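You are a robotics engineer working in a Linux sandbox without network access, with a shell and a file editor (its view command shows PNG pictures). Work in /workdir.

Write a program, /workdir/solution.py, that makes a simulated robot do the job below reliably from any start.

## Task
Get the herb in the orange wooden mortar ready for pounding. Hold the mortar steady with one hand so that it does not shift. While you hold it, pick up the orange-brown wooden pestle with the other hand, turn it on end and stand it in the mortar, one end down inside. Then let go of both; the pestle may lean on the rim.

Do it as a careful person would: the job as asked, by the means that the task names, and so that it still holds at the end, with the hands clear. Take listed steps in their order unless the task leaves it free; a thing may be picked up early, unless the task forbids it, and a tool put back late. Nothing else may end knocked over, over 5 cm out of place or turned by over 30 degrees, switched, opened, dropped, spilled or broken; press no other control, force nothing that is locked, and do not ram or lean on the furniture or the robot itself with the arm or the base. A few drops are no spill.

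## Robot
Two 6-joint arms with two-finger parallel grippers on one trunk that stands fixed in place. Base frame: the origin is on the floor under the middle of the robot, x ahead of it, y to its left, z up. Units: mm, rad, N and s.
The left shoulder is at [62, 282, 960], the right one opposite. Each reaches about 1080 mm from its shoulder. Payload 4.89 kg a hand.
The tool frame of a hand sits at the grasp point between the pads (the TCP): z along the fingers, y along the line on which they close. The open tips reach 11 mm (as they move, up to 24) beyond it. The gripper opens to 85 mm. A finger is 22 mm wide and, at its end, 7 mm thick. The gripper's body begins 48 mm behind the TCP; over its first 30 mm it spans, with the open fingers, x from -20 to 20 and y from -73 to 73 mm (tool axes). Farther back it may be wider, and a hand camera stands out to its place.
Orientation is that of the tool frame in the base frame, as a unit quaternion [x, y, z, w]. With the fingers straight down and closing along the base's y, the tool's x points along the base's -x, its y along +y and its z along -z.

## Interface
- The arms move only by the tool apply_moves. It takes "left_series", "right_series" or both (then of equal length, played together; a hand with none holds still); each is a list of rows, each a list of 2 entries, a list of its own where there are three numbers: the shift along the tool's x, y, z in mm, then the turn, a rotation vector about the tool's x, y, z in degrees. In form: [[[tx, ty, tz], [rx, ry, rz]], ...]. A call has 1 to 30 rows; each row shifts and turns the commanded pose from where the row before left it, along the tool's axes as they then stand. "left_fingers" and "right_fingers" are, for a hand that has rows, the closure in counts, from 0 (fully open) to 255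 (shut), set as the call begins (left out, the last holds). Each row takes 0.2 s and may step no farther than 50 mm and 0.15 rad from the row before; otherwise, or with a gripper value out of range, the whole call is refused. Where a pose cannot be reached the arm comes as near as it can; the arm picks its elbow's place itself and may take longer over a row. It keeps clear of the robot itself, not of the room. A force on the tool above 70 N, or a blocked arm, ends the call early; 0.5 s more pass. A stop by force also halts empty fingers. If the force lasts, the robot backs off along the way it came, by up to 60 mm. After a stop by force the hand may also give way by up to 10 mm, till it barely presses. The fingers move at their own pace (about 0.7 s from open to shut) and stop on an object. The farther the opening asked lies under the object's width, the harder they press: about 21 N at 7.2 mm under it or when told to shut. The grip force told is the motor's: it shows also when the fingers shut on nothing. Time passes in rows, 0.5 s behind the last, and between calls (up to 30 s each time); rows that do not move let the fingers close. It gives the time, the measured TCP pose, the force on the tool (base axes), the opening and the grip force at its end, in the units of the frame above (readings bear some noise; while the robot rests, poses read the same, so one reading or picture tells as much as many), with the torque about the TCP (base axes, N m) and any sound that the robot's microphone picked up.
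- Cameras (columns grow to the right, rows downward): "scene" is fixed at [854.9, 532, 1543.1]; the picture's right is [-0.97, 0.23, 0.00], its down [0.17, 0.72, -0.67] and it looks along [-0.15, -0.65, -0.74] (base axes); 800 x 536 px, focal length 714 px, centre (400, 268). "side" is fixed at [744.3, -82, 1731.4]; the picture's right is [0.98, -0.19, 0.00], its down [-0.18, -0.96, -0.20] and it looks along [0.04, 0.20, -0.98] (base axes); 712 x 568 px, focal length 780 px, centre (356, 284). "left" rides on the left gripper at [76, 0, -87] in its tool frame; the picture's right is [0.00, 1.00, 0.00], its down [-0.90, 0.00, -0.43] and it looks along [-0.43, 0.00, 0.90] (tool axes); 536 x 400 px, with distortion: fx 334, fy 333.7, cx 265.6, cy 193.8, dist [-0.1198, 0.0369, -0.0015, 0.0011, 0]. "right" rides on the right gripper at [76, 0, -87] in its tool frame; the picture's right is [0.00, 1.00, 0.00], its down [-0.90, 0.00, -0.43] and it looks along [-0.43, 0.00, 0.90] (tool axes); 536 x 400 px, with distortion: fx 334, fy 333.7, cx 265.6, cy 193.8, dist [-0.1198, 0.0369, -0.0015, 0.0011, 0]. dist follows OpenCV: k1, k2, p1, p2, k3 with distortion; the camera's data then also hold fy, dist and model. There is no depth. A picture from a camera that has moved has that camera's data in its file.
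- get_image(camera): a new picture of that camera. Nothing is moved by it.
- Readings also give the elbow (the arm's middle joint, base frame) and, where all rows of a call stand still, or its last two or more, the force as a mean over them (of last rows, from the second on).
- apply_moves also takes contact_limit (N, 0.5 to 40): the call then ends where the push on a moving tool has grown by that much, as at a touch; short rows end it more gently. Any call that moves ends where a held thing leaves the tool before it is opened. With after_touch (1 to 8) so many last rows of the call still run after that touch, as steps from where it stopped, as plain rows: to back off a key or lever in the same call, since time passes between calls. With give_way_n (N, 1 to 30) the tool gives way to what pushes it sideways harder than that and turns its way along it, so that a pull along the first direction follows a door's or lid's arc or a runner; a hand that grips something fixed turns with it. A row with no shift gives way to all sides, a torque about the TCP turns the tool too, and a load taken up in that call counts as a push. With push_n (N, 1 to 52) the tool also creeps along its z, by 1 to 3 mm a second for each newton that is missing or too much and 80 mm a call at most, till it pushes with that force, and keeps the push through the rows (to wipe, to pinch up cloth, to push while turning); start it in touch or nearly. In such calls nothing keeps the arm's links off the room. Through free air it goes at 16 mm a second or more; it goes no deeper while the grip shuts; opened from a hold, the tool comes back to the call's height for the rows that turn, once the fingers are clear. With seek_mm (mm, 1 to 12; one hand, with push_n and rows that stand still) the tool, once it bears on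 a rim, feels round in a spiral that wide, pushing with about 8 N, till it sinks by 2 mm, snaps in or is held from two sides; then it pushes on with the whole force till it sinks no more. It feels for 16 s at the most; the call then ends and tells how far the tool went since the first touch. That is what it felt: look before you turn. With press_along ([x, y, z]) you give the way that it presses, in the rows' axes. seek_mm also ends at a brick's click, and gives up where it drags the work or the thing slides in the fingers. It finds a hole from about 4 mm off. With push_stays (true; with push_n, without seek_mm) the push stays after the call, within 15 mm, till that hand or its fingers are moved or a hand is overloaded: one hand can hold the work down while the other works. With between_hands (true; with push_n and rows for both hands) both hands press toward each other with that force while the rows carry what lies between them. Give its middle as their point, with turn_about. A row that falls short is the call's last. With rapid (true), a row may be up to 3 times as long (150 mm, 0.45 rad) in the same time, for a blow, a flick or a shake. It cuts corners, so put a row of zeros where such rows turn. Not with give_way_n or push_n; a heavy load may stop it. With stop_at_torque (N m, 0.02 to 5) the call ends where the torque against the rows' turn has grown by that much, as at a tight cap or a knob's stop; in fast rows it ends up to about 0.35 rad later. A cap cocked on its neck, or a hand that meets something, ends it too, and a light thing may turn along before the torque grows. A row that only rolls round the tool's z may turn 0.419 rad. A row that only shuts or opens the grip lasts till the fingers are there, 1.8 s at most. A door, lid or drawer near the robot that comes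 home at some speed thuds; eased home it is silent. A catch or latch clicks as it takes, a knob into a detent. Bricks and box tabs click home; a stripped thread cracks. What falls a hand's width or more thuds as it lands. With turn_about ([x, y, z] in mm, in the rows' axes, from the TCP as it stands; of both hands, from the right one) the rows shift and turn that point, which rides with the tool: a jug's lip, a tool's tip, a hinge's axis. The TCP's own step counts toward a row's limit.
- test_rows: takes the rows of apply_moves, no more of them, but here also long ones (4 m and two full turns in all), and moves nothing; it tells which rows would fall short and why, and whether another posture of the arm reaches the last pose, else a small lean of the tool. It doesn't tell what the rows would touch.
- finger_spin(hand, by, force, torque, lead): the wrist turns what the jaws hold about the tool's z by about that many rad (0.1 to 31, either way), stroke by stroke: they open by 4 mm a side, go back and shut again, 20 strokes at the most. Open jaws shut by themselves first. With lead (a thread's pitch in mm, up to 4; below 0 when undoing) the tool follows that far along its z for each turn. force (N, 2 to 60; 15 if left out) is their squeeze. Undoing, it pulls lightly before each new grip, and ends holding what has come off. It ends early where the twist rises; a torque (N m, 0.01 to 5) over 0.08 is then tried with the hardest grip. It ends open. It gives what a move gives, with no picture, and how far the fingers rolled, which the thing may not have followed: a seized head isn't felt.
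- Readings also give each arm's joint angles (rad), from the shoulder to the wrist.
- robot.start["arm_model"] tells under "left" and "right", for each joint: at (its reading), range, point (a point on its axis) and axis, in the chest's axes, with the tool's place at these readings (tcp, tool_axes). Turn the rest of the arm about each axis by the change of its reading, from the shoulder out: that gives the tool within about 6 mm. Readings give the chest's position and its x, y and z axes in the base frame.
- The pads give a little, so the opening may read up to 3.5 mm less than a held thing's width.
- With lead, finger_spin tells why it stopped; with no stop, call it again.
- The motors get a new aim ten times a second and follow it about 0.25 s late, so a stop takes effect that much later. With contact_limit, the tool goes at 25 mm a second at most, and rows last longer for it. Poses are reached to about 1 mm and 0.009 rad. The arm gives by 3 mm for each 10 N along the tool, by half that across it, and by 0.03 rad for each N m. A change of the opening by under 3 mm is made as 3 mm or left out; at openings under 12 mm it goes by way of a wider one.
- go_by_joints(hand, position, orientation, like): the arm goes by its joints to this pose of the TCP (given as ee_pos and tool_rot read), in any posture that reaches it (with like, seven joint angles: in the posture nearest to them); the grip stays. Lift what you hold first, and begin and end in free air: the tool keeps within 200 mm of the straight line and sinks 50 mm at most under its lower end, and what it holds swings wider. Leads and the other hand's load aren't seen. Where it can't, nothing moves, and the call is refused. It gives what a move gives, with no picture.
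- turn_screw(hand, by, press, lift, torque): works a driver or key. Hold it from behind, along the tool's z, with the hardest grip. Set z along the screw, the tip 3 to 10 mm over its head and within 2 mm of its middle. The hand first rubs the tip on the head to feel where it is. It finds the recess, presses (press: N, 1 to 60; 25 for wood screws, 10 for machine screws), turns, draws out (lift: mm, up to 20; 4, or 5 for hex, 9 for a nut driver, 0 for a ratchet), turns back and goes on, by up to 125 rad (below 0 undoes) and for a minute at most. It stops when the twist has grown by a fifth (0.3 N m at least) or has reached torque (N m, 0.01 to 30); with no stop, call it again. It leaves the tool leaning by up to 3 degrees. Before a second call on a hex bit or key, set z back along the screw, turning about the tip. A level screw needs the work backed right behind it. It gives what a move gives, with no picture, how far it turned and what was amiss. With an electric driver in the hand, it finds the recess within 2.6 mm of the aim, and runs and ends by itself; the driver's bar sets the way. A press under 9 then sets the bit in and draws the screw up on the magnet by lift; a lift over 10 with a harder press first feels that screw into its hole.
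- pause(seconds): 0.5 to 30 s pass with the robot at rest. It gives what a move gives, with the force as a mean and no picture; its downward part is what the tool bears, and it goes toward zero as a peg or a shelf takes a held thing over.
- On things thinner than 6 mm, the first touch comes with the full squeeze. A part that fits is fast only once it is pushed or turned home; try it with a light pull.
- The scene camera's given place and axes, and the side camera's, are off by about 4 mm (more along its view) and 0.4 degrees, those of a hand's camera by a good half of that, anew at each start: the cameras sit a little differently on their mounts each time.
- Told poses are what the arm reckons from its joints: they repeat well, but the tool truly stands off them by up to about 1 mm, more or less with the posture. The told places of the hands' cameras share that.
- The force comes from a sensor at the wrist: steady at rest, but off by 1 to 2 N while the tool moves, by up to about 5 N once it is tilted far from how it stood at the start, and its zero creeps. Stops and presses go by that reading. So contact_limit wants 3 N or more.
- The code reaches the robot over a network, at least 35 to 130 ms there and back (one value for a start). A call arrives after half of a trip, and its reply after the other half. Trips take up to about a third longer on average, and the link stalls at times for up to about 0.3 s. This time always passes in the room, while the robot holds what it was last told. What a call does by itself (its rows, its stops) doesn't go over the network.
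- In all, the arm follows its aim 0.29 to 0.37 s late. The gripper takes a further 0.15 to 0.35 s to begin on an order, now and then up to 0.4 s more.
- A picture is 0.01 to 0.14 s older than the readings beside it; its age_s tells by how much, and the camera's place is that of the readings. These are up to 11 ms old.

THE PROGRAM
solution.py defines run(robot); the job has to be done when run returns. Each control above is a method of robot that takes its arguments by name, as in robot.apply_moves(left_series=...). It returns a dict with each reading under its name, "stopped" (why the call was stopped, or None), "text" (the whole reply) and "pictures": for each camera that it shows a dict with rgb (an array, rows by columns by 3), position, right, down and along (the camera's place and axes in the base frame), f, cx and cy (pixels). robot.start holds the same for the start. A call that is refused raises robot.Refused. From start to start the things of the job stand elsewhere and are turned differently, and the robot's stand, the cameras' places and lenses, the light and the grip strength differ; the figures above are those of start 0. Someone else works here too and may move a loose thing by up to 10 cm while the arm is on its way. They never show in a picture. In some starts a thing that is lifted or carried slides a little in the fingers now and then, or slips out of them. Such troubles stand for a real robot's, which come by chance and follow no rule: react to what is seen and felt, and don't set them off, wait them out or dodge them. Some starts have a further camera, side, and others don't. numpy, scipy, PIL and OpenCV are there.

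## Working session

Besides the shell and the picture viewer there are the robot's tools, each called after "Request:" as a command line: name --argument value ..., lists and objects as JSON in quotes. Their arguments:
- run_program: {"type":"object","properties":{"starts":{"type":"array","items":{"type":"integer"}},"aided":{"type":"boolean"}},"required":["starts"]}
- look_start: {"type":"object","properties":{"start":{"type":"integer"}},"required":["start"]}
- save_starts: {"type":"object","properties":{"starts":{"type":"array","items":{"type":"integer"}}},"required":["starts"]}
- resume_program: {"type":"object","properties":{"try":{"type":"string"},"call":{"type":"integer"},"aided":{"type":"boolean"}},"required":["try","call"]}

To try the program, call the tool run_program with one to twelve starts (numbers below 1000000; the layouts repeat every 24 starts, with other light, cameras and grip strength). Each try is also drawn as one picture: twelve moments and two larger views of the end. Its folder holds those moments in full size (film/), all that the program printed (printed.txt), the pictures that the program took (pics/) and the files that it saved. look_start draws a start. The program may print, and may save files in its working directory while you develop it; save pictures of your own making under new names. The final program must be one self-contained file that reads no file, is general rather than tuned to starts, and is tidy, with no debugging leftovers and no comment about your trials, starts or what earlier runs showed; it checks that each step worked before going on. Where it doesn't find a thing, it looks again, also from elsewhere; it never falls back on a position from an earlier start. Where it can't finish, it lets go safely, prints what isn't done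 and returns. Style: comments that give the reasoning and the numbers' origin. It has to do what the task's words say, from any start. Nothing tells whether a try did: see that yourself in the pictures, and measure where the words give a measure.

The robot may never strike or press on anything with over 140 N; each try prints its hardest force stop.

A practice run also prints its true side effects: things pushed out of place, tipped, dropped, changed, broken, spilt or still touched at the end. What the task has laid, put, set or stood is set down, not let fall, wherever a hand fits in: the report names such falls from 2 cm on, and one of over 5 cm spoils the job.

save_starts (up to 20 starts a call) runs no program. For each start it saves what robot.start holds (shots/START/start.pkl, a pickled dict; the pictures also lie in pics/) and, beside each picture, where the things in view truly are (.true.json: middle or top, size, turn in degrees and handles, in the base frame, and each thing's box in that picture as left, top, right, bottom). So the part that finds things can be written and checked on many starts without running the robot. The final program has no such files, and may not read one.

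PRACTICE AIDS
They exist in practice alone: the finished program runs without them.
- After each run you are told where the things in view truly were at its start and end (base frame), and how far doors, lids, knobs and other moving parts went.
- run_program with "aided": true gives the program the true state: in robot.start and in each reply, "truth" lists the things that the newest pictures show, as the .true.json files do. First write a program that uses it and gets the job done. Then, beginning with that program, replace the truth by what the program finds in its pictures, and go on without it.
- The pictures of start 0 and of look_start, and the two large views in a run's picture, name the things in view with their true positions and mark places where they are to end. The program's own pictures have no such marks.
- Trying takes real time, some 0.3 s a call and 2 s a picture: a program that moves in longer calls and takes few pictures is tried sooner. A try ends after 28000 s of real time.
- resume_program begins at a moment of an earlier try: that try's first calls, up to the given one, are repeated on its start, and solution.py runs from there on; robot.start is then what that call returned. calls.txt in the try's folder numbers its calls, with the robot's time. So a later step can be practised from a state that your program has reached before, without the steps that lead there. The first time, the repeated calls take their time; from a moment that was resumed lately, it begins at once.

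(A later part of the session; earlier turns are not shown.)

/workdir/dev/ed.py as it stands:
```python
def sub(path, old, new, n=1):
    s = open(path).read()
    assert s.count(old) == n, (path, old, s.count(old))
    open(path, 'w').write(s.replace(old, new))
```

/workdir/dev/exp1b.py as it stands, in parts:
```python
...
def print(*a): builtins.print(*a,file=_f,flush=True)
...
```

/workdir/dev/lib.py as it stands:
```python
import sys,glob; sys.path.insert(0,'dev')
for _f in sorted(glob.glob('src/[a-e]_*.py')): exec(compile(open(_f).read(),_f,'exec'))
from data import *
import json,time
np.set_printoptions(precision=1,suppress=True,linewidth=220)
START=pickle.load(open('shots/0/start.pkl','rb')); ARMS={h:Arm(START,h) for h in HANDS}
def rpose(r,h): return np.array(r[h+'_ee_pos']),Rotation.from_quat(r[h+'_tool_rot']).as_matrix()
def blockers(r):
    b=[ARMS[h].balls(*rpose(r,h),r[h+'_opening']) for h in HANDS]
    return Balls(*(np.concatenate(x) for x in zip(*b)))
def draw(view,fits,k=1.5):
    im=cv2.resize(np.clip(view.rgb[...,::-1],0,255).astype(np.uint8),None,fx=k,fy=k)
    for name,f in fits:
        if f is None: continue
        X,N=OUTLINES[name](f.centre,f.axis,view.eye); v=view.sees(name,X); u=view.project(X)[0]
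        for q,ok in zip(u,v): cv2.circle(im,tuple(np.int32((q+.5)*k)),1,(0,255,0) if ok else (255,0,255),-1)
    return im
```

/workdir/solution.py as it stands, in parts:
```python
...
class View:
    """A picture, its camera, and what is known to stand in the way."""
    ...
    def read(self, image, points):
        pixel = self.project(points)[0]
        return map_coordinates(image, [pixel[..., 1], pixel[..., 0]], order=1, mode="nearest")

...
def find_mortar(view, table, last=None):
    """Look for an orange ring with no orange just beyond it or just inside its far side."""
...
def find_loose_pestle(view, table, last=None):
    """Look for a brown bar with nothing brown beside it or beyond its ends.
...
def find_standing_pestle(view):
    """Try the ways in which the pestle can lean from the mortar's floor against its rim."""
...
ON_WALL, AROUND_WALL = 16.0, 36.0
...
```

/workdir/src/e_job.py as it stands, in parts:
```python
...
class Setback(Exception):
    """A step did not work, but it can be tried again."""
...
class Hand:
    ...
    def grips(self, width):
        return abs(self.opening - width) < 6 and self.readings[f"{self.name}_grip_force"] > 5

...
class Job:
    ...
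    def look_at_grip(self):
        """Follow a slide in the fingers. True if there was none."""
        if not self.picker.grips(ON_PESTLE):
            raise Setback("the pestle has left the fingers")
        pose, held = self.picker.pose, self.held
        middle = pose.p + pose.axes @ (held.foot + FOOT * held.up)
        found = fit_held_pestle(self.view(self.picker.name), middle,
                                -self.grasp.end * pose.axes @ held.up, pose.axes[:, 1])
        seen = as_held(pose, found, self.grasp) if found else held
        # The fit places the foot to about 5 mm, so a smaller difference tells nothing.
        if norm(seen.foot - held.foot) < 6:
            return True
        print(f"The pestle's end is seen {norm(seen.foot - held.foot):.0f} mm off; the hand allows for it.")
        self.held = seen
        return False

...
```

Request:
run_program --starts '[74,75,76,77,78,79,80,81,82,83]' --aided true

```text
start 74: the program ran to its end; ended at 80 s after 42 calls; force stops 0; side effects: none; picture: runs/017_start74/film.png
truly, at the start (base frame, mm): wooden mortar middle [946.0, -124.0, 805.0], turned -90.0 degrees; wooden pestle middle [963.0, 77.0, 766.0], turned 16.0 degrees; mortar top [946.0, -124.0, 776.0], turned -90.0 degrees; sealer plug middle [675.0, -229.0, 654.0], turned 0.0 degrees; spare plastic liner sheet middle [915.0, 471.0, 749.0], its own corners [[805.0, 556.0, 749.0], [805.0, 386.0, 749.0], [1025.0, 386.0, 750.0], [1025.0, 556.0, 749.0]], 100% lying open; sealed sachet middle [1063.0, 237.0, 797.0], turned -94.0 degrees; sealed sachet middle [1063.0, 245.0, 797.0], turned -94.0 degrees
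truly, at the end (base frame, mm): wooden mortar middle [946.0, -125.0, 805.0], turned -90.0 degrees; wooden pestle middle [963.0, -95.0, 872.0], turned -123.0 degrees; mortar top [946.0, -125.0, 776.0], turned -90.0 degrees; sealer power key middle [1018.0, -202.0, 770.0], slid to -0.0 (shut 0.0, open 2.0); heat sealer middle [1048.0, -181.0, 760.0], turned 24.0 degrees; sealer jaw middle [1056.0, -150.0, 760.0], turned to 14.7 degrees (shut 15.0, open 0.0); sealed sachet middle [1065.0, 215.0, 796.0], turned -94.0 degrees; sealed sachet middle [1064.0, 219.0, 797.0], turned -94.0 degrees; sealed sachet middle [1066.0, 223.0, 796.0], turned -94.0 degrees; scale tare key middle [1047.0, -101.0, 762.0], slid to -0.0 (shut 0.0, open 1.0); sealed sachet middle [1066.0, 227.0, 797.0], turned -94.0 degrees; sealed sachet middle [1063.0, 237.0, 797.0], turned -94.0 degrees; sealed sachet middle [1066.0, 232.0, 797.0], turned -94.0 degrees; scale power key middle [1042.0, -65.0, 762.0], slid to -0.0 (shut 0.0, open 1.0); sealed sachet middle [1064.0, 241.0, 796.0], turned -94.0 degrees; sealed sachet middle [1063.0, 245.0, 797.0], turned -94.0 degrees
truly, parts that move: scale tare key slides from 0 (shut) to 1 (open) mm: -0 at the start, -0 to -0 on the way, -0 at the end; sealer jaw turns from 15 (shut) to 0 (open) degrees: 14.7 at the start, 14.7 to 14.7 on the way, 14.7 at the end; scale power key slides from 0 (shut) to 1 (open) mm: -0 at the start, -0 to -0 on the way, -0 at the end; sealer power key slides from 0 (shut) to 2 (open) mm: -0 at the start, -0 to -0 on the way, -0 at the end
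Done: the pestle stands in the mortar and both hands are clear.

start 75: the program ran to its end; ended at 81 s after 44 calls; force stops 0; side effects: none; picture: runs/017_start75/film.png
truly, at the start (base frame, mm): wooden mortar middle [896.0, -74.0, 805.0], turned -90.0 degrees; wooden pestle middle [913.0, 127.0, 766.0], turned 16.0 degrees; mortar top [896.0, -74.0, 776.0], turned -90.0 degrees; sealer plug middle [625.0, -179.0, 654.0], turned 0.0 degrees; sealer power key middle [968.0, -152.0, 770.0], slid to -0.0 (shut 0.0, open 2.0)
truly, at the end (base frame, mm): wooden mortar middle [895.0, -75.0, 805.0], turned -89.0 degrees; wooden pestle middle [903.0, -42.0, 871.0], turned -95.0 degrees; mortar top [895.0, -75.0, 776.0], turned -89.0 degrees; sealer power key middle [968.0, -152.0, 770.0], slid to -0.0 (shut 0.0, open 2.0); sealed sachet middle [1015.0, 265.0, 796.0], turned -94.0 degrees; sealed sachet middle [1014.0, 269.0, 797.0], turned -94.0 degrees; sealed sachet middle [1016.0, 273.0, 796.0], turned -94.0 degrees; heat sealer middle [998.0, -131.0, 760.0], turned 24.0 degrees; sealed sachet middle [1016.0, 277.0, 797.0], turned -94.0 degrees; sealed sachet middle [1013.0, 287.0, 797.0], turned -94.0 degrees; sealed sachet middle [1016.0, 282.0, 797.0], turned -94.0 degrees; sealed sachet middle [1014.0, 291.0, 796.0], turned -94.0 degrees; sealed sachet middle [1013.0, 295.0, 797.0], turned -94.0 degrees; sealed sachet middle [1013.0, 299.0, 796.0], turned -94.0 degrees; sealer jaw middle [1006.0, -100.0, 760.0], turned to 14.7 degrees (shut 15.0, open 0.0); sealed sachet middle [1015.0, 304.0, 797.0], turned -94.0 degrees
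truly, parts that move: sealer power key slides from 0 (shut) to 2 (open) mm: -0 at the start, -0 to -0 on the way, -0 at the end; scale tare key slides from 0 (shut) to 1 (open) mm: -0 at the start, -0 to -0 on the way, -0 at the end; sealer jaw turns from 15 (shut) to 0 (open) degrees: 14.7 at the start, 14.7 to 14.7 on the way, 14.7 at the end; scale power key slides from 0 (shut) to 1 (open) mm: -0 at the start, -0 to -0 on the way, -0 at the end
The pestle's end is seen 7 mm off; the hand allows for it.
Done: the pestle stands in the mortar and both hands are clear.

start 76: the program ran to its end; ended at 78 s after 42 calls; force stops 0; side effects: none; picture: runs/017_start76/film.png
truly, at the start (base frame, mm): wooden mortar middle [896.0, -124.0, 805.0], turned -90.0 degrees; wooden pestle middle [913.0, 77.0, 766.0], turned 16.0 degrees; mortar top [896.0, -124.0, 776.0], turned -90.0 degrees; sealer plug middle [625.0, -229.0, 654.0], turned 0.0 degrees; spare plastic liner sheet middle [865.0, 471.0, 749.0], its own corners [[755.0, 556.0, 749.0], [755.0, 386.0, 749.0], [975.0, 386.0, 750.0], [975.0, 556.0, 749.0]], 100% lying open; sealed sachet middle [1017.0, 292.0, 797.0], turned -94.0 degrees; sealed sachet middle [1017.0, 300.0, 797.0], turned -94.0 degrees; sealed sachet middle [1016.0, 280.0, 797.0], turned -94.0 degrees; sealed sachet middle [1016.0, 270.0, 797.0], turned -94.0 degrees; sealed sachet middle [1016.0, 288.0, 796.0], turned -94.0 degrees; sealed sachet middle [1015.0, 275.0, 795.0], turned -94.0 degrees; sealed sachet middle [1017.0, 296.0, 796.0], turned -94.0 degrees; sealed sachet middle [1018.0, 309.0, 797.0], turned -94.0 degrees; sealed sachet middle [1015.0, 262.0, 797.0], turned -94.0 degrees; sealed sachet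 middle [1016.0, 266.0, 797.0], turned -94.0 degrees; sealed sachet middle [1018.0, 314.0, 796.0], turned -94.0 degrees
truly, at the end (base frame, mm): wooden mortar middle [898.0, -124.0, 805.0], turned -91.0 degrees; wooden pestle middle [915.0, -94.0, 872.0], turned -123.0 degrees; mortar top [898.0, -124.0, 776.0], turned -91.0 degrees; sealed sachet middle [1015.0, 215.0, 796.0], turned -94.0 degrees; sealed sachet middle [1014.0, 219.0, 797.0], turned -94.0 degrees; sealed sachet middle [1016.0, 223.0, 796.0], turned -94.0 degrees; sealed sachet middle [1016.0, 227.0, 797.0], turned -94.0 degrees; sealed sachet middle [1016.0, 232.0, 797.0], turned -94.0 degrees; sealed sachet middle [1013.0, 237.0, 797.0], turned -94.0 degrees; sealer power key middle [968.0, -202.0, 770.0], slid to -0.0 (shut 0.0, open 2.0); sealed sachet middle [1014.0, 241.0, 796.0], turned -94.0 degrees; sealed sachet middle [1013.0, 245.0, 797.0], turned -94.0 degrees; sealed sachet middle [1013.0, 249.0, 796.0], turned -94.0 degrees; sealed sachet middle [1015.0, 254.0, 797.0], turned -94.0 degrees; sealed sachet middle [1014.0, 258.0, 796.0], turned -94.0 degrees; sealed sachet middle [1015.0, 262.0, 797.0], turned -94.0 degrees
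truly, parts that move: sealer power key slides from 0 (shut) to 2 (open) mm: -0 at the start, -0 to -0 on the way, -0 at the end; scale tare key slides from 0 (shut) to 1 (open) mm: -0 at the start, -0 to -0 on the way, -0 at the end; sealer jaw turns from 15 (shut) to 0 (open) degrees: 14.7 at the start, 14.7 to 14.7 on the way, 14.7 at the end; scale power key slides from 0 (shut) to 1 (open) mm: -0 at the start, -0 to -0 on the way, -0 at the end
Done: the pestle stands in the mortar and both hands are clear.

start 77: the program ran to its end; ended at 81 s after 42 calls; force stops 0; side effects: none; picture: runs/017_start77/film.png
truly, at the start (base frame, mm): wooden mortar middle [946.0, -124.0, 805.0], turned -90.0 degrees; wooden pestle middle [963.0, 77.0, 766.0], turned 16.0 degrees; mortar top [946.0, -124.0, 776.0], turned -90.0 degrees; spare plastic liner sheet middle [915.0, 471.0, 749.0], its own corners [[805.0, 556.0, 749.0], [805.0, 386.0, 749.0], [1025.0, 387.0, 750.0], [1025.0, 556.0, 749.0]], 100% lying open; sealed sachet middle [1063.0, 237.0, 797.0], turned -94.0 degrees; sealed sachet middle [1064.0, 219.0, 797.0], turned -94.0 degrees; sealed sachet middle [1065.0, 215.0, 796.0], turned -94.0 degrees; sealed sachet middle [1063.0, 246.0, 797.0], turned -94.0 degrees; sealed sachet middle [1064.0, 241.0, 796.0], turned -94.0 degrees; sealed sachet middle [1066.0, 223.0, 796.0], turned -94.0 degrees; sealed sachet middle [1063.0, 249.0, 796.0], turned -94.0 degrees; sealed sachet middle [1066.0, 227.0, 797.0], turned -94.0 degrees; sealed sachet middle [1066.0, 232.0, 797.0], turned -94.0 degrees; sealed sachet middle [1065.0, 254.0, 797.0], turned -94.0 degrees; sealed sachet middle [1064.0, 258.0, 796.0], turned -94.0 degrees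; sealed sachet middle [1065.0, 262.0, 797.0], turned -94.0 degrees
truly, at the end (base frame, mm): wooden mortar middle [948.0, -124.0, 805.0], turned -91.0 degrees; wooden pestle middle [966.0, -94.0, 872.0], turned -122.0 degrees; mortar top [948.0, -124.0, 776.0], turned -91.0 degrees; sealer power key middle [1018.0, -202.0, 770.0], slid to -0.0 (shut 0.0, open 2.0); heat sealer middle [1048.0, -181.0, 760.0], turned 24.0 degrees; sealer jaw middle [1056.0, -149.0, 760.0], turned to 14.7 degrees (shut 15.0, open 0.0); sealed sachet middle [1065.0, 215.0, 796.0], turned -94.0 degrees; sealed sachet middle [1064.0, 219.0, 797.0], turned -94.0 degrees; sealed sachet middle [1066.0, 223.0, 796.0], turned -94.0 degrees; scale tare key middle [1047.0, -101.0, 762.0], slid to -0.0 (shut 0.0, open 1.0); sealed sachet middle [1066.0, 227.0, 797.0], turned -94.0 degrees; sealed sachet middle [1063.0, 237.0, 797.0], turned -94.0 degrees; sealed sachet middle [1066.0, 232.0, 797.0], turned -94.0 degrees; scale power key middle [1042.0, -65.0, 762.0], slid to -0.0 (shut 0.0, open 1.0); sealed sachet middle [1064.0, 241.0, 796.0], turned -94.0 degrees; sealed sachet middle [1063.0, 246.0, 797.0], turned -94.0 degrees
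truly, parts that move: sealer power key slides from 0 (shut) to 2 (open) mm: -0 at the start, -0 to -0 on the way, -0 at the end; scale tare key slides from 0 (shut) to 1 (open) mm: -0 at the start, -0 to -0 on the way, -0 at the end; sealer jaw turns from 15 (shut) to 0 (open) degrees: 14.7 at the start, 14.7 to 14.7 on the way, 14.7 at the end; scale power key slides from 0 (shut) to 1 (open) mm: -0 at the start, -0 to -0 on the way, -0 at the end
Done: the pestle stands in the mortar and both hands are clear.

start 78: the program ran to its end; ended at 76 s after 42 calls; force stops 0; side effects: none; picture: runs/017_start78/film.png
truly, at the start (base frame, mm): wooden mortar middle [896.0, -74.0, 805.0], turned -90.0 degrees; wooden pestle middle [913.0, 127.0, 766.0], turned 16.0 degrees; mortar top [896.0, -74.0, 776.0], turned -90.0 degrees; sealer plug middle [625.0, -179.0, 654.0], turned 0.0 degrees
truly, at the end (base frame, mm): wooden mortar middle [896.0, -74.0, 805.0], turned -90.0 degrees; wooden pestle middle [913.0, -44.0, 872.0], turned -120.0 degrees; mortar top [896.0, -74.0, 776.0], turned -90.0 degrees; sealed sachet middle [1015.0, 265.0, 796.0], turned -94.0 degrees; sealed sachet middle [1014.0, 269.0, 797.0], turned -94.0 degrees; sealed sachet middle [1016.0, 273.0, 796.0], turned -94.0 degrees; sealed sachet middle [1016.0, 277.0, 797.0], turned -94.0 degrees; sealed sachet middle [1016.0, 282.0, 797.0], turned -94.0 degrees; sealed sachet middle [1013.0, 287.0, 797.0], turned -94.0 degrees; sealed sachet middle [1014.0, 291.0, 796.0], turned -94.0 degrees; sealed sachet middle [1013.0, 295.0, 797.0], turned -94.0 degrees; sealed sachet middle [1013.0, 299.0, 796.0], turned -94.0 degrees; sealed sachet middle [1015.0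, 304.0, 797.0], turned -94.0 degrees; sealer power key middle [968.0, -152.0, 770.0], slid to -0.0 (shut 0.0, open 2.0); sealed sachet middle [1014.0, 308.0, 796.0], turned -94.0 degrees; sealed sachet middle [1015.0, 312.0, 797.0], turned -94.0 degrees
truly, parts that move: sealer power key slides from 0 (shut) to 2 (open) mm: -0 at the start, -0 to -0 on the way, -0 at the end; scale tare key slides from 0 (shut) to 1 (open) mm: -0 at the start, -0 to -0 on the way, -0 at the end; sealer jaw turns from 15 (shut) to 0 (open) degrees: 14.7 at the start, 14.7 to 14.7 on the way, 14.7 at the end; scale power key slides from 0 (shut) to 1 (open) mm: -0 at the start, -0 to -0 on the way, -0 at the end
Done: the pestle stands in the mortar and both hands are clear.

start 79: the program ran to its end; ended at 82 s after 44 calls; force stops 0; side effects: none; picture: runs/017_start79/film.png
truly, at the start (base frame, mm): wooden mortar middle [896.0, -124.0, 805.0], turned -90.0 degrees; wooden pestle middle [913.0, 77.0, 766.0], turned 16.0 degrees; mortar top [896.0, -124.0, 776.0], turned -90.0 degrees; sealer plug middle [625.0, -229.0, 654.0], turned 0.0 degrees
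truly, at the end (base frame, mm): wooden mortar middle [896.0, -124.0, 805.0], turned -90.0 degrees; wooden pestle middle [902.0, -90.0, 870.0], turned -97.0 degrees; mortar top [896.0, -124.0, 776.0], turned -90.0 degrees; sealed sachet middle [1015.0, 215.0, 796.0], turned -94.0 degrees; sealed sachet middle [1014.0, 219.0, 797.0], turned -94.0 degrees; sealed sachet middle [1016.0, 223.0, 796.0], turned -94.0 degrees; sealed sachet middle [1016.0, 227.0, 797.0], turned -94.0 degrees; sealer power key middle [968.0, -202.0, 770.0], slid to -0.0 (shut 0.0, open 2.0); sealed sachet middle [1013.0, 237.0, 797.0], turned -94.0 degrees; sealed sachet middle [1016.0, 232.0, 797.0], turned -94.0 degrees; sealed sachet middle [1014.0, 241.0, 796.0], turned -94.0 degrees; sealed sachet middle [1013.0, 245.0, 797.0], turned -94.0 degrees; sealed sachet middle [1013.0, 249.0, 796.0], turned -94.0 degrees; sealed sachet middle [1015.0, 254.0, 797.0], turned -94.0 degrees; sealed sachet middle [1014.0, 258.0, 796.0], turned -94.0 degrees; sealed sachet middle [1015.0, 262.0, 797.0], turned -94.0 degrees
truly, parts that move: scale tare key slides from 0 (shut) to 1 (open) mm: -0 at the start, -0 to -0 on the way, -0 at the end; sealer jaw turns from 15 (shut) to 0 (open) degrees: 14.7 at the start, 14.7 to 14.7 on the way, 14.7 at the end; scale power key slides from 0 (shut) to 1 (open) mm: -0 at the start, -0 to -0 on the way, -0 at the end; sealer power key slides from 0 (shut) to 2 (open) mm: -0 at the start, -0 to -0 on the way, -0 at the end
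The pestle's end is seen 9 mm off; the hand allows for it.
The pestle's end is seen 10 mm off; the hand allows for it.
Done: the pestle stands in the mortar and both hands are clear.

start 80: the program ran to its end; ended at 79 s after 42 calls; force stops 0; side effects: none; picture: runs/017_start80/film.png
truly, at the start (base frame, mm): wooden mortar middle [946.0, -124.0, 805.0], turned -90.0 degrees; wooden pestle middle [963.0, 77.0, 766.0], turned 16.0 degrees; mortar top [946.0, -124.0, 776.0], turned -90.0 degrees; sealer plug middle [675.0, -229.0, 654.0], turned 0.0 degrees
truly, at the end (base frame, mm): wooden mortar middle [947.0, -124.0, 805.0], turned -91.0 degrees; wooden pestle middle [963.0, -94.0, 872.0], turned -124.0 degrees; mortar top [947.0, -124.0, 776.0], turned -91.0 degrees; sealer power key middle [1018.0, -202.0, 770.0], slid to -0.0 (shut 0.0, open 2.0); heat sealer middle [1048.0, -181.0, 760.0], turned 24.0 degrees; sealer jaw middle [1056.0, -150.0, 760.0], turned to 14.7 degrees (shut 15.0, open 0.0); sealed sachet middle [1064.0, 219.0, 797.0], turned -94.0 degrees; scale tare key middle [1047.0, -101.0, 762.0], slid to -0.0 (shut 0.0, open 1.0); sealed sachet middle [1066.0, 223.0, 796.0], turned -94.0 degrees; sealed sachet middle [1066.0, 227.0, 797.0], turned -94.0 degrees; sealed sachet middle [1063.0, 237.0, 797.0], turned -94.0 degrees; sealed sachet middle [1066.0, 232.0, 797.0], turned -94.0 degrees; scale power key middle [1042.0, -65.0, 762.0], slid to -0.0 (shut 0.0, open 1.0); sealed sachet middle [1064.0, 241.0, 796.0], turned -94.0 degrees; sealed sachet middle [1063.0, 245.0, 797.0], turned -94.0 degrees; sealed sachet middle [1063.0, 249.0, 796.0], turned -94.0 degrees
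truly, parts that move: scale tare key slides from 0 (shut) to 1 (open) mm: -0 at the start, -0 to -0 on the way, -0 at the end; sealer jaw turns from 15 (shut) to 0 (open) degrees: 14.7 at the start, 14.7 to 14.7 on the way, 14.7 at the end; scale power key slides from 0 (shut) to 1 (open) mm: -0 at the start, -0 to -0 on the way, -0 at the end; sealer power key slides from 0 (shut) to 2 (open) mm: -0 at the start, -0 to -0 on the way, -0 at the end
Done: the pestle stands in the mortar and both hands are clear.

start 81: the program ran to its end; ended at 105 s after 62 calls; force stops 0; side effects: none; picture: runs/017_start81/film.png
truly, at the start (base frame, mm): wooden mortar middle [896.0, -74.0, 805.0], turned -90.0 degrees; wooden pestle middle [913.0, 127.0, 766.0], turned 16.0 degrees; mortar top [896.0, -74.0, 776.0], turned -90.0 degrees; sealed sachet middle [1014.0, 269.0, 797.0], turned -94.0 degrees; sealed sachet middle [1013.0, 287.0, 797.0], turned -94.0 degrees; sealed sachet middle [1015.0, 265.0, 796.0], turned -94.0 degrees; sealed sachet middle [1016.0, 273.0, 796.0], turned -94.0 degrees; sealed sachet middle [1013.0, 295.0, 797.0], turned -94.0 degrees; sealed sachet middle [1016.0, 277.0, 797.0], turned -94.0 degrees; sealed sachet middle [1014.0, 291.0, 796.0], turned -94.0 degrees; sealed sachet middle [1016.0, 282.0, 797.0], turned -94.0 degrees; sealed sachet middle [1013.0, 299.0, 796.0], turned -94.0 degrees; sealed sachet middle [1015.0, 304.0, 797.0], turned -94.0 degrees; sealed sachet middle [1014.0, 308.0, 796.0], turned -94.0 degrees; sealed sachet middle [1015.0, 312.0, 797.0], turned -94.0 degrees; sealed sachet middle [1016.0, 316.0, 797.0], turned -94.0 degrees
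truly, at the end (base frame, mm): wooden mortar middle [895.0, -74.0, 805.0], turned -89.0 degrees; wooden pestle middle [904.0, -41.0, 871.0], turned -103.0 degrees; mortar top [895.0, -74.0, 776.0], turned -89.0 degrees; sealed sachet middle [1015.0, 265.0, 796.0], turned -94.0 degrees; sealer power key middle [968.0, -152.0, 770.0], slid to -0.0 (shut 0.0, open 2.0); sealed sachet middle [1014.0, 269.0, 797.0], turned -94.0 degrees; sealed sachet middle [1016.0, 273.0, 796.0], turned -94.0 degrees; sealed sachet middle [1016.0, 277.0, 797.0], turned -94.0 degrees; sealed sachet middle [1013.0, 287.0, 797.0], turned -94.0 degrees; sealed sachet middle [1016.0, 282.0, 797.0], turned -94.0 degrees; sealed sachet middle [1014.0, 291.0, 796.0], turned -94.0 degrees; sealed sachet middle [1013.0, 295.0, 797.0], turned -94.0 degrees; sealed sachet middle [1013.0, 299.0, 796.0], turned -94.0 degrees; sealed sachet middle [1015.0, 304.0, 797.0], turned -94.0 degrees; sealed sachet middle [1014.0, 308.0, 796.0], turned -94.0 degrees; sealed sachet middle [1015.0, 312.0, 797.0], turned -94.0 degrees
truly, parts that move: sealer power key slides from 0 (shut) to 2 (open) mm: -0 at the start, -0 to -0 on the way, -0 at the end; scale tare key slides from 0 (shut) to 1 (open) mm: -0 at the start, -0 to -0 on the way, -0 at the end; sealer jaw turns from 15 (shut) to 0 (open) degrees: 14.7 at the start, 14.7 to 14.7 on the way, 14.7 at the end; scale power key slides from 0 (shut) to 1 (open) mm: -0 at the start, -0 to -0 on the way, -0 at the end
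Setback: the left hand was stopped in row 4 (left hand): the held thing left the tool; the commanded pose is now the measured one.
The pestle's end is seen 7 mm off; the hand allows for it.
The pestle's end is seen 8 mm off; the hand allows for it.
Done: the pestle stands in the mortar and both hands are clear.

start 82: the program ran to its end; ended at 81 s after 42 calls; force stops 0; side effects: none; picture: runs/017_start82/film.png
truly, at the start (base frame, mm): wooden mortar middle [896.0, -124.0, 805.0], turned -90.0 degrees; wooden pestle middle [913.0, 77.0, 766.0], turned 16.0 degrees; mortar top [896.0, -124.0, 776.0], turned -90.0 degrees; sealer plug middle [625.0, -229.0, 654.0], turned 0.0 degrees; sealed sachet middle [1013.0, 237.0, 797.0], turned -94.0 degrees; sealed sachet middle [1014.0, 219.0, 797.0], turned -94.0 degrees; sealed sachet middle [1013.0, 245.0, 797.0], turned -94.0 degrees; sealed sachet middle [1016.0, 223.0, 796.0], turned -94.0 degrees; sealed sachet middle [1014.0, 241.0, 796.0], turned -94.0 degrees; sealed sachet middle [1016.0, 227.0, 797.0], turned -94.0 degrees; sealed sachet middle [1013.0, 249.0, 796.0], turned -94.0 degrees; sealed sachet middle [1016.0, 232.0, 797.0], turned -94.0 degrees; sealed sachet middle [1015.0, 254.0, 797.0], turned -94.0 degrees; sealed sachet middle [1014.0, 258.0, 796.0], turned -94.0 degrees; sealed sachet middle [1015.0, 262.0, 797.0], turned -94.0 degrees; sealed sachet middle [1016.0, 266.0, 797.0], turned -94.0 degrees
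truly, at the end (base frame, mm): wooden mortar middle [896.0, -124.0, 805.0], turned -90.0 degrees; wooden pestle middle [907.0, -91.0, 871.0], turned -105.0 degrees; mortar top [896.0, -124.0, 776.0], turned -90.0 degrees; sealed sachet middle [1014.0, 219.0, 797.0], turned -94.0 degrees; sealed sachet middle [1016.0, 223.0, 796.0], turned -94.0 degrees; sealed sachet middle [1016.0, 227.0, 797.0], turned -94.0 degrees; sealed sachet middle [1016.0, 232.0, 797.0], turned -94.0 degrees; sealed sachet middle [1013.0, 237.0, 797.0], turned -94.0 degrees; sealer power key middle [968.0, -202.0, 770.0], slid to -0.0 (shut 0.0, open 2.0); sealed sachet middle [1014.0, 241.0, 796.0], turned -94.0 degrees; sealed sachet middle [1013.0, 245.0, 797.0], turned -94.0 degrees; sealed sachet middle [1013.0, 249.0, 796.0], turned -94.0 degrees; sealed sachet middle [1015.0, 254.0, 797.0], turned -94.0 degrees; sealed sachet middle [1014.0, 258.0, 796.0], turned -94.0 degrees; sealed sachet middle [1015.0, 262.0, 797.0], turned -94.0 degrees; sealed sachet middle [1016.0, 266.0, 797.0], turned -94.0 degrees
truly, parts that move: sealer power key slides from 0 (shut) to 2 (open) mm: -0 at the start, -0 to -0 on the way, -0 at the end; scale tare key slides from 0 (shut) to 1 (open) mm: -0 at the start, -0 to -0 on the way, -0 at the end; sealer jaw turns from 15 (shut) to 0 (open) degrees: 14.7 at the start, 14.7 to 14.7 on the way, 14.7 at the end; scale power key slides from 0 (shut) to 1 (open) mm: -0 at the start, -0 to -0 on the way, -0 at the end
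Done: the pestle stands in the mortar and both hands are clear.

start 83: the program ran to its end; ended at 77 s after 42 calls; force stops 0; side effects: none; picture: runs/017_start83/film.png
truly, at the start (base frame, mm): wooden mortar middle [946.0, -124.0, 805.0], turned -90.0 degrees; wooden pestle middle [963.0, 77.0, 766.0], turned 16.0 degrees; mortar top [946.0, -124.0, 776.0], turned -90.0 degrees
truly, at the end (base frame, mm): wooden mortar middle [946.0, -124.0, 805.0], turned -90.0 degrees; wooden pestle middle [963.0, -94.0, 872.0], turned -123.0 degrees; mortar top [946.0, -124.0, 776.0], turned -90.0 degrees; sealer power key middle [1018.0, -202.0, 770.0], slid to -0.0 (shut 0.0, open 2.0); heat sealer middle [1048.0, -181.0, 760.0], turned 24.0 degrees; sealer jaw middle [1056.0, -150.0, 760.0], turned to 14.7 degrees (shut 15.0, open 0.0); sealed sachet middle [1065.0, 215.0, 796.0], turned -94.0 degrees; sealed sachet middle [1064.0, 219.0, 797.0], turned -94.0 degrees; sealed sachet middle [1066.0, 223.0, 796.0], turned -94.0 degrees; sealed sachet middle [1066.0, 227.0, 797.0], turned -94.0 degrees; scale tare key middle [1047.0, -101.0, 762.0], slid to -0.0 (shut 0.0, open 1.0); sealed sachet middle [1063.0, 237.0, 797.0], turned -94.0 degrees; sealed sachet middle [1066.0, 232.0, 797.0], turned -94.0 degrees; scale power key middle [1042.0, -65.0, 762.0], slid to -0.0 (shut 0.0, open 1.0); sealed sachet middle [1064.0, 241.0, 796.0], turned -94.0 degrees; sealed sachet middle [1063.0, 245.0, 797.0], turned -94.0 degrees
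truly, parts that move: scale tare key slides from 0 (shut) to 1 (open) mm: -0 at the start, -0 to -0 on the way, -0 at the end; sealer jaw turns from 15 (shut) to 0 (open) degrees: 14.7 at the start, 14.7 to 14.7 on the way, 14.7 at the end; scale power key slides from 0 (shut) to 1 (open) mm: -0 at the start, -0 to -0 on the way, -0 at the end; sealer power key slides from 0 (shut) to 2 (open) mm: -0 at the start, -0 to -0 on the way, -0 at the end
Done: the pestle stands in the mortar and both hands are clear.
```

```bash
cd /workdir; for s in 74 75 76 77 78 79 80 81 82 83; do echo "== $s"; tac runs/017_start$s/out.txt | sed '/pick_pestle\/set_fingers/q' | tac | grep -v "let_go\|withdraw\|find_standing\|travel\|move" | sed "s/\[('wooden mortar', \[[^]]*\], [-0-9.]*, 0), ('wooden pestle',//; s/ F \[/ F[/; s/stopped in //; s/(left hand.*//; s/ o [0-9. ]*\(\[\]\)\?/ /; s/get_image {'camera'://" | cut -c1-110 | head -n -1 | grep -v "set_fingers\|back_off\|fit_held" ; done 2>&1 | head -150
```

```text
== 74
     as_held [[86.71, 0.0, 86.09], [-0.77, -0.0, -0.64]]
23  'left'}  [975.0, 59.0, 993.0], -121.0, 93)]
     as_held [[87.27, 0.0, 84.06], [-0.81, -0.0, -0.58]]
25  'left'}  [958.0, -103.0, 993.0], -124.0, 93)]
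     as_held [[86.55, 0.0, 83.16], [-0.81, -0.0, -0.58]]
26 <genexpr>/lower_pestle left 21 t 53.9 [951.7, -95.8, 931.6] F[1.6, 0.3, 0.5] [1.2, 0.8, 0.1] 
27 lower_pestle/feel left 30 t 58.3 [952.4, -96.4, 912.1] F[1.6, 0.6, 2.5] [1.4, 0.6, 0.0] row 19 
28 stand_pestle/<genexpr> left 29 t 63.2 [960.7, -76.7, 910.1] F[1.2, -1.3, 0.9] [1.1, 1.1, -0.4] row 22 
29 lower_pestle/feel left 8 t 64.6 [960.8, -77.0, 909.2] F[1.3, -0.6, 2.5] [1.4, 1.6, -1.0] row 4 
30  'scene'}  [963.0, -95.0, 872.0], -123.0, 97)]
34  'left'}  [963.0, -95.0, 872.0], -123.0, 97)]
42  'right'}  [963.0, -95.0, 872.0], -123.0, 97)]
== 75
     as_held [[86.22, 0.0, 86.91], [-0.76, -0.0, -0.65]]
23  'left'}  [913.0, 108.0, 990.0], -114.0, 96)]
     as_held [[85.75, 0.0, 89.28], [-0.78, -0.0, -0.63]]
25  'left'}  [909.0, -54.0, 983.0], -114.0, 96)]
     as_held [[92.11, 0.0, 91.02], [-0.79, -0.0, -0.61]]
>> The pestle's end is seen 7 mm off; the hand allows for it.
27  'left'}  [901.0, -49.0, 990.0], -92.0, 99)]
     as_held [[92.47, 0.0, 92.6], [-0.79, -0.0, -0.61]]
28 <genexpr>/lower_pestle left 21 t 54.2 [893.9, -35.9, 935.2] F[0.6, 0.6, 3.8] [0.3, 0.2, 1.2] 
29 lower_pestle/feel left 30 t 58.1 [894.6, -37.2, 918.2] F[0.8, 0.9, 6.0] [0.0, 0.3, 1.0] row 17 
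30 stand_pestle/<genexpr> left 29 t 62.5 [899.1, -18.2, 915.3] F[-0.1, -1.4, 4.4] [0.4, 1.0, 1.1] row 19 
31 lower_pestle/feel left 8 t 64.0 [898.8, -18.7, 913.6] F[1.8, -0.6, 5.7] [-0.1, 1.3, 1.1] row 5 
32  'scene'}  [903.0, -42.0, 871.0], -95.0, 105)]
36  'left'}  [903.0, -42.0, 871.0], -95.0, 105)]
44  'right'}  [903.0, -42.0, 871.0], -95.0, 105)]
== 76
     as_held [[86.3, -0.0, 86.13], [-0.77, 0.0, -0.64]]
23  'left'}  [924.0, 59.0, 994.0], -123.0, 95)]
     as_held [[84.89, -0.0, 85.37], [-0.8, 0.0, -0.6]]
25  'left'}  [910.0, -101.0, 993.0], -125.0, 95)]
     as_held [[86.55, -0.0, 83.83], [-0.81, 0.0, -0.59]]
26 <genexpr>/lower_pestle left 20 t 52.0 [905.7, -90.6, 930.1] F[0.3, -0.7, -0.8] [2.1, -1.7, -0.6] 
27 lower_pestle/feel left 30 t 56.7 [905.4, -92.0, 909.8] F[0.1, -1.1, 1.1] [2.0, -1.3, -0.4] row 20 
28 stand_pestle/<genexpr> left 29 t 61.3 [916.0, -75.0, 907.1] F[-1.2, -2.4, -0.9] [1.9, -1.1, -0.4] row 20 
29 lower_pestle/feel left 8 t 62.8 [915.7, -75.3, 906.3] F[-0.7, -2.1, 0.5] [2.0, -1.4, -0.3] row 4 
30  'scene'}  [914.0, -94.0, 872.0], -122.0, 102)]
34  'left'}  [915.0, -94.0, 872.0], -123.0, 101)]
42  'right'}  [915.0, -94.0, 872.0], -123.0, 101)]
== 77
     as_held [[86.16, 0.0, 86.29], [-0.77, -0.0, -0.64]]
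23  'left'}  [978.0, 59.0, 992.0], -122.0, 93)]
     as_held [[87.1, 0.0, 83.53], [-0.81, -0.0, -0.58]]
25  'left'}  [960.0, -102.0, 992.0], -123.0, 93)]
     as_held [[87.74, 0.0, 84.1], [-0.8, -0.0, -0.59]]
26 <genexpr>/lower_pestle left 21 t 53.7 [953.2, -93.9, 929.6] F[0.7, 0.0, -0.3] [5.1, -2.9, 1.6] 
27 lower_pestle/feel left 29 t 57.9 [952.5, -94.7, 911.0] F[1.0, -0.6, 1.6] [5.1, -3.1, 1.2] row 18 
28 stand_pestle/<genexpr> left 29 t 62.9 [963.5, -76.6, 909.5] F[-0.5, -2.2, 1.0] [5.2, -2.3, 0.7] row 22 
29 lower_pestle/feel left 8 t 64.4 [963.0, -76.5, 908.2] F[0.3, -1.1, 1.7] [5.3, -3.0, 0.7] row 5 
30  'scene'}  [965.0, -94.0, 872.0], -122.0, 97)]
34  'left'}  [965.0, -94.0, 872.0], -122.0, 97)]
42  'right'}  [966.0, -94.0, 872.0], -122.0, 97)]
== 78
     as_held [[85.3, 0.0, 86.16], [-0.76, -0.0, -0.65]]
23  'left'}  [911.0, 110.0, 991.0], -120.0, 95)]
     as_held [[84.92, 0.0, 83.28], [-0.8, -0.0, -0.6]]
25  'left'}  [908.0, -51.0, 990.0], -122.0, 96)]
     as_held [[85.59, 0.0, 83.44], [-0.8, -0.0, -0.6]]
26 <genexpr>/lower_pestle left 20 t 50.8 [906.2, -41.6, 930.4] F[-1.7, 0.0, -0.6] [-4.3, -2.2, -2.2] 
27 lower_pestle/feel left 30 t 55.1 [904.9, -42.7, 911.7] F[-2.4, -0.3, 0.7] [-4.4, -1.9, -2.4] row 19 
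28 stand_pestle/<genexpr> left 29 t 59.8 [915.9, -24.2, 908.2] F[-2.6, -0.9, -1.1] [-4.5, -1.4, -2.3] row 21 
29 lower_pestle/feel left 8 t 61.2 [915.8, -24.4, 908.3] F[-2.4, -1.2, 0.1] [-4.3, -1.6, -2.3] row 4 
30  'scene'}  [913.0, -44.0, 872.0], -120.0, 102)]
34  'left'}  [913.0, -44.0, 872.0], -120.0, 102)]
42  'right'}  [913.0, -44.0, 872.0], -120.0, 102)]
== 79
     as_held [[85.37, 0.0, 86.14], [-0.77, -0.0, -0.64]]
23  'left'}  [924.0, 58.0, 992.0], -122.0, 95)]
     as_held [[76.72, 0.0, 83.3], [-0.79, -0.0, -0.62]]
>> The pestle's end is seen 9 mm off; the hand allows for it.
25  'left'}  [899.0, -95.0, 981.0], -101.0, 98)]
     as_held [[86.55, 0.0, 83.75], [-0.8, -0.0, -0.6]]
>> The pestle's end is seen 10 mm off; the hand allows for it.
27  'left'}  [900.0, -98.0, 991.0], -97.0, 99)]
     as_held [[86.4, 0.0, 85.08], [-0.79, -0.0, -0.61]]
28 <genexpr>/lower_pestle left 21 t 55.1 [898.3, -85.3, 928.0] F[-0.5, -0.9, -1.1] [-0.5, -1.1, 1.7] 
29 lower_pestle/feel left 29 t 59.0 [896.9, -85.9, 910.9] F[-0.8, -0.6, 0.9] [-0.7, -0.9, 2.1] row 17 
30 stand_pestle/<genexpr> left 29 t 63.9 [902.5, -66.8, 907.4] F[-1.3, -0.3, -1.6] [-1.1, -1.7, 1.9] row 21 
31 lower_pestle/feel left 8 t 65.5 [902.0, -67.3, 905.9] F[-1.6, -0.3, 0.3] [-0.4, -1.6, 1.9] row 5 
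32  'scene'}  [904.0, -90.0, 871.0], -98.0, 108)]
36  'left'}  [902.0, -90.0, 870.0], -97.0, 109)]
44  'right'}  [902.0, -90.0, 870.0], -97.0, 109)]
== 80
     as_held [[86.64, 0.0, 86.15], [-0.77, -0.0, -0.64]]
23  'left'}  [976.0, 61.0, 993.0], -125.0, 93)]
     as_held [[86.97, 0.0, 83.18], [-0.81, -0.0, -0.59]]
25  'left'}  [960.0, -102.0, 992.0], -123.0, 93)]
     as_held [[87.87, 0.0, 83.68], [-0.81, -0.0, -0.58]]
26 <genexpr>/lower_pestle left 21 t 52.8 [952.2, -92.4, 930.2] F[2.5, 1.2, -2.4] [-2.8, 0.6, 1.8] 
27 lower_pestle/feel left 30 t 56.3 [951.1, -93.6, 915.0] F[2.8, 1.5, -0.3] [-2.6, 0.3, 1.5] row 15 
28 stand_pestle/<genexpr> left 29 t 61.5 [962.2, -75.3, 912.7] F[2.3, 0.2, -2.0] [-3.0, 1.5, 2.4] row 22 
29 lower_pestle/feel left 8 t 62.9 [961.9, -75.9, 912.0] F[2.6, 0.8, -0.7] [-2.9, 0.7, 1.8] row 4 
30  'scene'}  [963.0, -94.0, 872.0], -122.0, 97)]
34  'left'}  [963.0, -94.0, 872.0], -124.0, 97)]
42  'right'}  [963.0, -94.0, 872.0], -124.0, 97)]
== 81
     as_held [[85.42, 0.0, 87.09], [-0.76, -0.0, -0.65]]
41  'left'}  [910.0, 108.0, 990.0], -124.0, 95)]
     as_held [[78.96, 0.0, 83.44], [-0.79, -0.0, -0.61]]
>> The pestle's end is seen 7 mm off; the hand allows for it.
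43  'left'}  [899.0, -46.0, 983.0], -98.0, 98)]
     as_held [[86.81, -0.0, 85.7], [-0.8, 0.0, -0.6]]
>> The pestle's end is seen 8 mm off; the hand allows for it.
45  'left'}  [900.0, -48.0, 990.0], -95.0, 99)]
     as_held [[86.97, -0.0, 85.58], [-0.8, 0.0, -0.6]]
46 <genexpr>/lower_pestle left 21 t 78.6 [895.7, -34.4, 927.9] F[1.3, -3.5, -0.1] [2.1, -0.5, -1.3] 
47 lower_pestle/feel left 30 t 82.7 [894.4, -35.6, 911.3] F[1.7, -3.2, 1.8] [1.9, -0.3, -1.5] row 17 
48 stand_pestle/<genexpr> left 29 t 87.1 [901.1, -17.5, 907.5] F[0.7, -5.2, 0.7] [1.8, 0.2, -1.6] row 19 
49 lower_pestle/feel left 8 t 88.6 [901.2, -17.8, 906.6] F[1.4, -4.2, 1.3] [1.5, 0.3, -1.2] row 5 
50  'scene'}  [902.0, -41.0, 871.0], -102.0, 106)]
54  'left'}  [904.0, -41.0, 871.0], -103.0, 106)]
62  'right'}  [904.0, -41.0, 871.0], -103.0, 106)]
== 82
     as_held [[85.3, 0.0, 86.49], [-0.76, -0.0, -0.65]]
23  'left'}  [924.0, 55.0, 993.0], -109.0, 98)]
     as_held [[83.91, 0.0, 90.97], [-0.77, -0.0, -0.64]]
25  'left'}  [908.0, -106.0, 993.0], -108.0, 98)]
     as_held [[83.74, 0.0, 88.01], [-0.78, -0.0, -0.63]]
26 <genexpr>/lower_pestle left 21 t 52.9 [904.2, -92.2, 929.7] F[1.2, 1.6, -0.7] [0.8, -0.4, -1.2] 
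27 lower_pestle/feel left 29 t 57.2 [904.4, -93.2, 910.4] F[1.1, 1.5, 0.7] [0.8, -0.9, -0.8] row 19 
28 stand_pestle/<genexpr> left 29 t 62.7 [916.1, -73.4, 907.8] F[0.4, -0.3, 0.1] [1.4, 0.5, -1.3] row 24 
29 lower_pestle/feel left 8 t 64.2 [915.5, -73.6, 906.8] F[1.3, 0.8, 1.2] [1.0, -0.1, -1.1] row 5 
30  'scene'}  [914.0, -95.0, 871.0], -114.0, 104)]
34  'left'}  [907.0, -91.0, 871.0], -105.0, 107)]
42  'right'}  [907.0, -91.0, 871.0], -105.0, 107)]
== 83
     as_held [[86.25, 0.0, 85.7], [-0.77, 0.0, -0.64]]
23  'left'}  [976.0, 60.0, 992.0], -122.0, 93)]
     as_held [[87.21, 0.0, 83.79], [-0.81, -0.0, -0.58]]
25  'left'}  [958.0, -101.0, 993.0], -121.0, 93)]
     as_held [[87.39, 0.0, 83.77], [-0.81, -0.0, -0.58]]
26 <genexpr>/lower_pestle left 21 t 52.0 [950.7, -93.6, 929.3] F[-1.4, -0.4, -3.4] [1.7, 0.6, 0.5] 
27 lower_pestle/feel left 28 t 56.0 [950.2, -93.8, 912.5] F[-0.8, -0.6, -1.1] [1.8, 0.3, 0.1] row 17 
28 stand_pestle/<genexpr> left 29 t 60.8 [960.8, -76.3, 910.2] F[-1.6, -1.8, -2.6] [1.9, 1.0, 0.2] row 21 
29 lower_pestle/feel left 8 t 62.2 [960.6, -76.5, 909.4] F[-1.0, -1.4, -1.0] [1.9, 0.8, 0.2] row 4 
30  'scene'}  [963.0, -94.0, 872.0], -123.0, 97)]
34  'left'}  [963.0, -94.0, 872.0], -123.0, 97)]
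42  'right'}  [963.0, -94.0, 872.0], -123.0, 97)]
```

```bash
cd /workdir
python - <<'EOF'
exec(open('dev/ed.py').read())
sub('src/e_job.py', '''        """Follow a slide in the fingers. True if there was none."""
''', '''        """Check both grips, and follow a slide of the pestle in the fingers. True if there was none."""
        if not self.holder.grips(ON_WALL):
            raise Setback("the mortar has left the fingers")
''')
EOF
dev/build.sh; awk 'length>100{print FILENAME": "FNR": "length}' src/*.py | wc -l;  awk 'length>104{print FILENAME": "FNR": "length": "$0}' src/*.py
python - <<'EOF'
import ast,re
s=open('/workdir/solution.py').read(); t=ast.parse(s)
names=[n.name for n in ast.walk(t) if isinstance(n,(ast.FunctionDef,ast.ClassDef))]+[x.id for n in t.body if isinstance(n,ast.Assign) for tt in n.targets for x in ast.walk(tt) if isinstance(x,ast.Name)]+[a.asname or a.name for n in t.body if isinstance(n,(ast.Import,ast.ImportFrom)) for a in n.names]
print([n for n in set(names) if len(re.findall(r'\b'+n+r'\b',s))<2])
EOF
cat > dev/t_blank.py <<'EOF'
exec(open('dev/lib.py').read())
for c in ('scene','left'):
  for val in (0,128,255,(200,100,40)):
    p=dict(START['pictures'][c]); p['rgb']=np.zeros_like(p['rgb'])+np.uint8(val)
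    v=View(p,blockers(START),np.array([896,-74,861.])); t=time.time()
    print(c,val,find_mortar(v,750.),find_loose_pestle(v,750.),find_standing_pestle(v),round(time.time()-t,1))
EOF
timeout 300 python dev/t_blank.py; cat dev/t_moved.py
```

```text
1093 solution.py
14
src/c_see.py: 38: 106:             "mortar": ramp(saturation, 0.4, 0.55) * ramp(hue, 0.33, 0.42) * ramp(hue, 0.85, 0.75) * vivid,
src/c_see.py: 141: 107:     return tuple(part[:, grazed].reshape(-1, 3) for part in (ring + radius * out, run * out - rise * axis))
src/c_see.py: 165: 105:         effect = np.column_stack([normals, dot(points - centre, axis) * normals, scale]) / scale[:, None]
src/c_see.py: 217: 106:     return best_fit(fit(view, "mortar", mouth, UP, np.eye(3) / 30, np.eye(3) * 1000) for mouth in guesses)
src/e_job.py: 214: 108:         print(f"The pestle's end is seen {norm(seen.foot - held.foot):.0f} mm off; the hand allows for it.")
[]
scene 0 None None None 0.6
scene 128 None None None 0.6
scene 255 None None None 0.6
scene (200, 100, 40) None None None 4.6
left 0 None None None 0.1
left 128 None None None 0.1
left 255 None None None 0.1
left (200, 100, 40) None None None 1.4
exec(open('dev/lib.py').read())
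import sys
rng=np.random.default_rng(int(sys.argv[1]) if len(sys.argv)>1 else 0)
def box_gap(b,c,half,top,yaw=0):
    d=b.centres[...,:2]-c; R=np.array([level(yaw)[:2],level(yaw+90.)[:2]]); d=np.abs(d@R.T)-half
    d=np.concatenate([d,(b.centres[...,2:]-top)],-1)
    return (norm(np.maximum(d,0))+np.minimum(d.max(-1),0)-b.radii).min()
def cyl_gap(b,c,r,top):
    d=np.stack([norm(b.centres[...,:2]-c)-r,b.centres[...,2]-top],-1)
    return (norm(np.maximum(d,0))+np.minimum(d.max(-1),0)-b.radii).min()
def others(b,M):
    return dict(bucket=cyl_gap(b,M+[97,-316],168,890),plate=cyl_gap(b,M+[229,174],112,772),box=box_gap(b,M+[185,420],np.array([140,95]),860),
      scale=box_gap(b,M+[122,44],np.array([38,25]),765,7),sealer=box_gap(b,M+[102,-57],np.array([75,25]),772,24))
bad=0;n=0
while n<120:
    M=np.array([[896,-74],[896,-124],[946,-124.]][rng.integers(3)]); mouth=np.array([*M,861.]); pe=Fit(np.array([M[0]+17,M[1]+201,766.5]),level(16.),1,1,0)
    which=('mortar','pestle')[n%2]; d=rng.uniform(50,100)*level(rng.uniform(0,360)); turn=rng.uniform(-35,35)*rng.integers(2)
    m0,pl=plan_hold(ARMS,pe,mouth)
    if which=='mortar':
        mouth=mouth+d; b=Balls((mouth-80*UP)[None],np.array([61.]))
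    else:
        pe=pe._replace(centre=pe.centre+d,axis=level(16.+turn)); b=pestle_balls(pe.centre,pe.axis)
    side=gap_to_mortar(pestle_balls(pe.centre,pe.axis),mouth)
    if min(others(b,M).values())<5 or side<10: continue
    n+=1; t0=time.time()
    if which=='mortar': m0,pl=plan_hold(ARMS,pe,mouth)
    hold=ARMS[pl[0]].balls(*pinch_pose(ARMS[pl[0]],mouth,*pl[2:]),ON_WALL)
    m,g=plan_grasp(ARMS[pl[1]],pe,mouth,hold)
    pose=grasp_pose(pe,g); hb=ARMS[pl[1]].balls(*pose,AROUND_PESTLE)
    o1,o2=others(hold,M),others(hb,M); k1,k2=min(o1,key=o1.get),min(o2,key=o2.get)
    flag=min(m,m0)<=0 or o1[k1]<0 or o2[k2]<0
    bad+=flag
    if flag or m<0.3 or g!=(40,1,1,40): print('!!' if flag else '  ',which,M,d[:2],'turn %.0f'%(turn if which=='pestle' else 0),'side %.0f'%side,'m %.2f %.2f'%(m0,m),pl[0],'%.0f'%pl[2],pl[3],tuple(g),k1,'%.0f'%o1[k1],k2,'%.0f'%o2[k2],'t %.1f'%(time.time()-t0))
print(bad,n)
```

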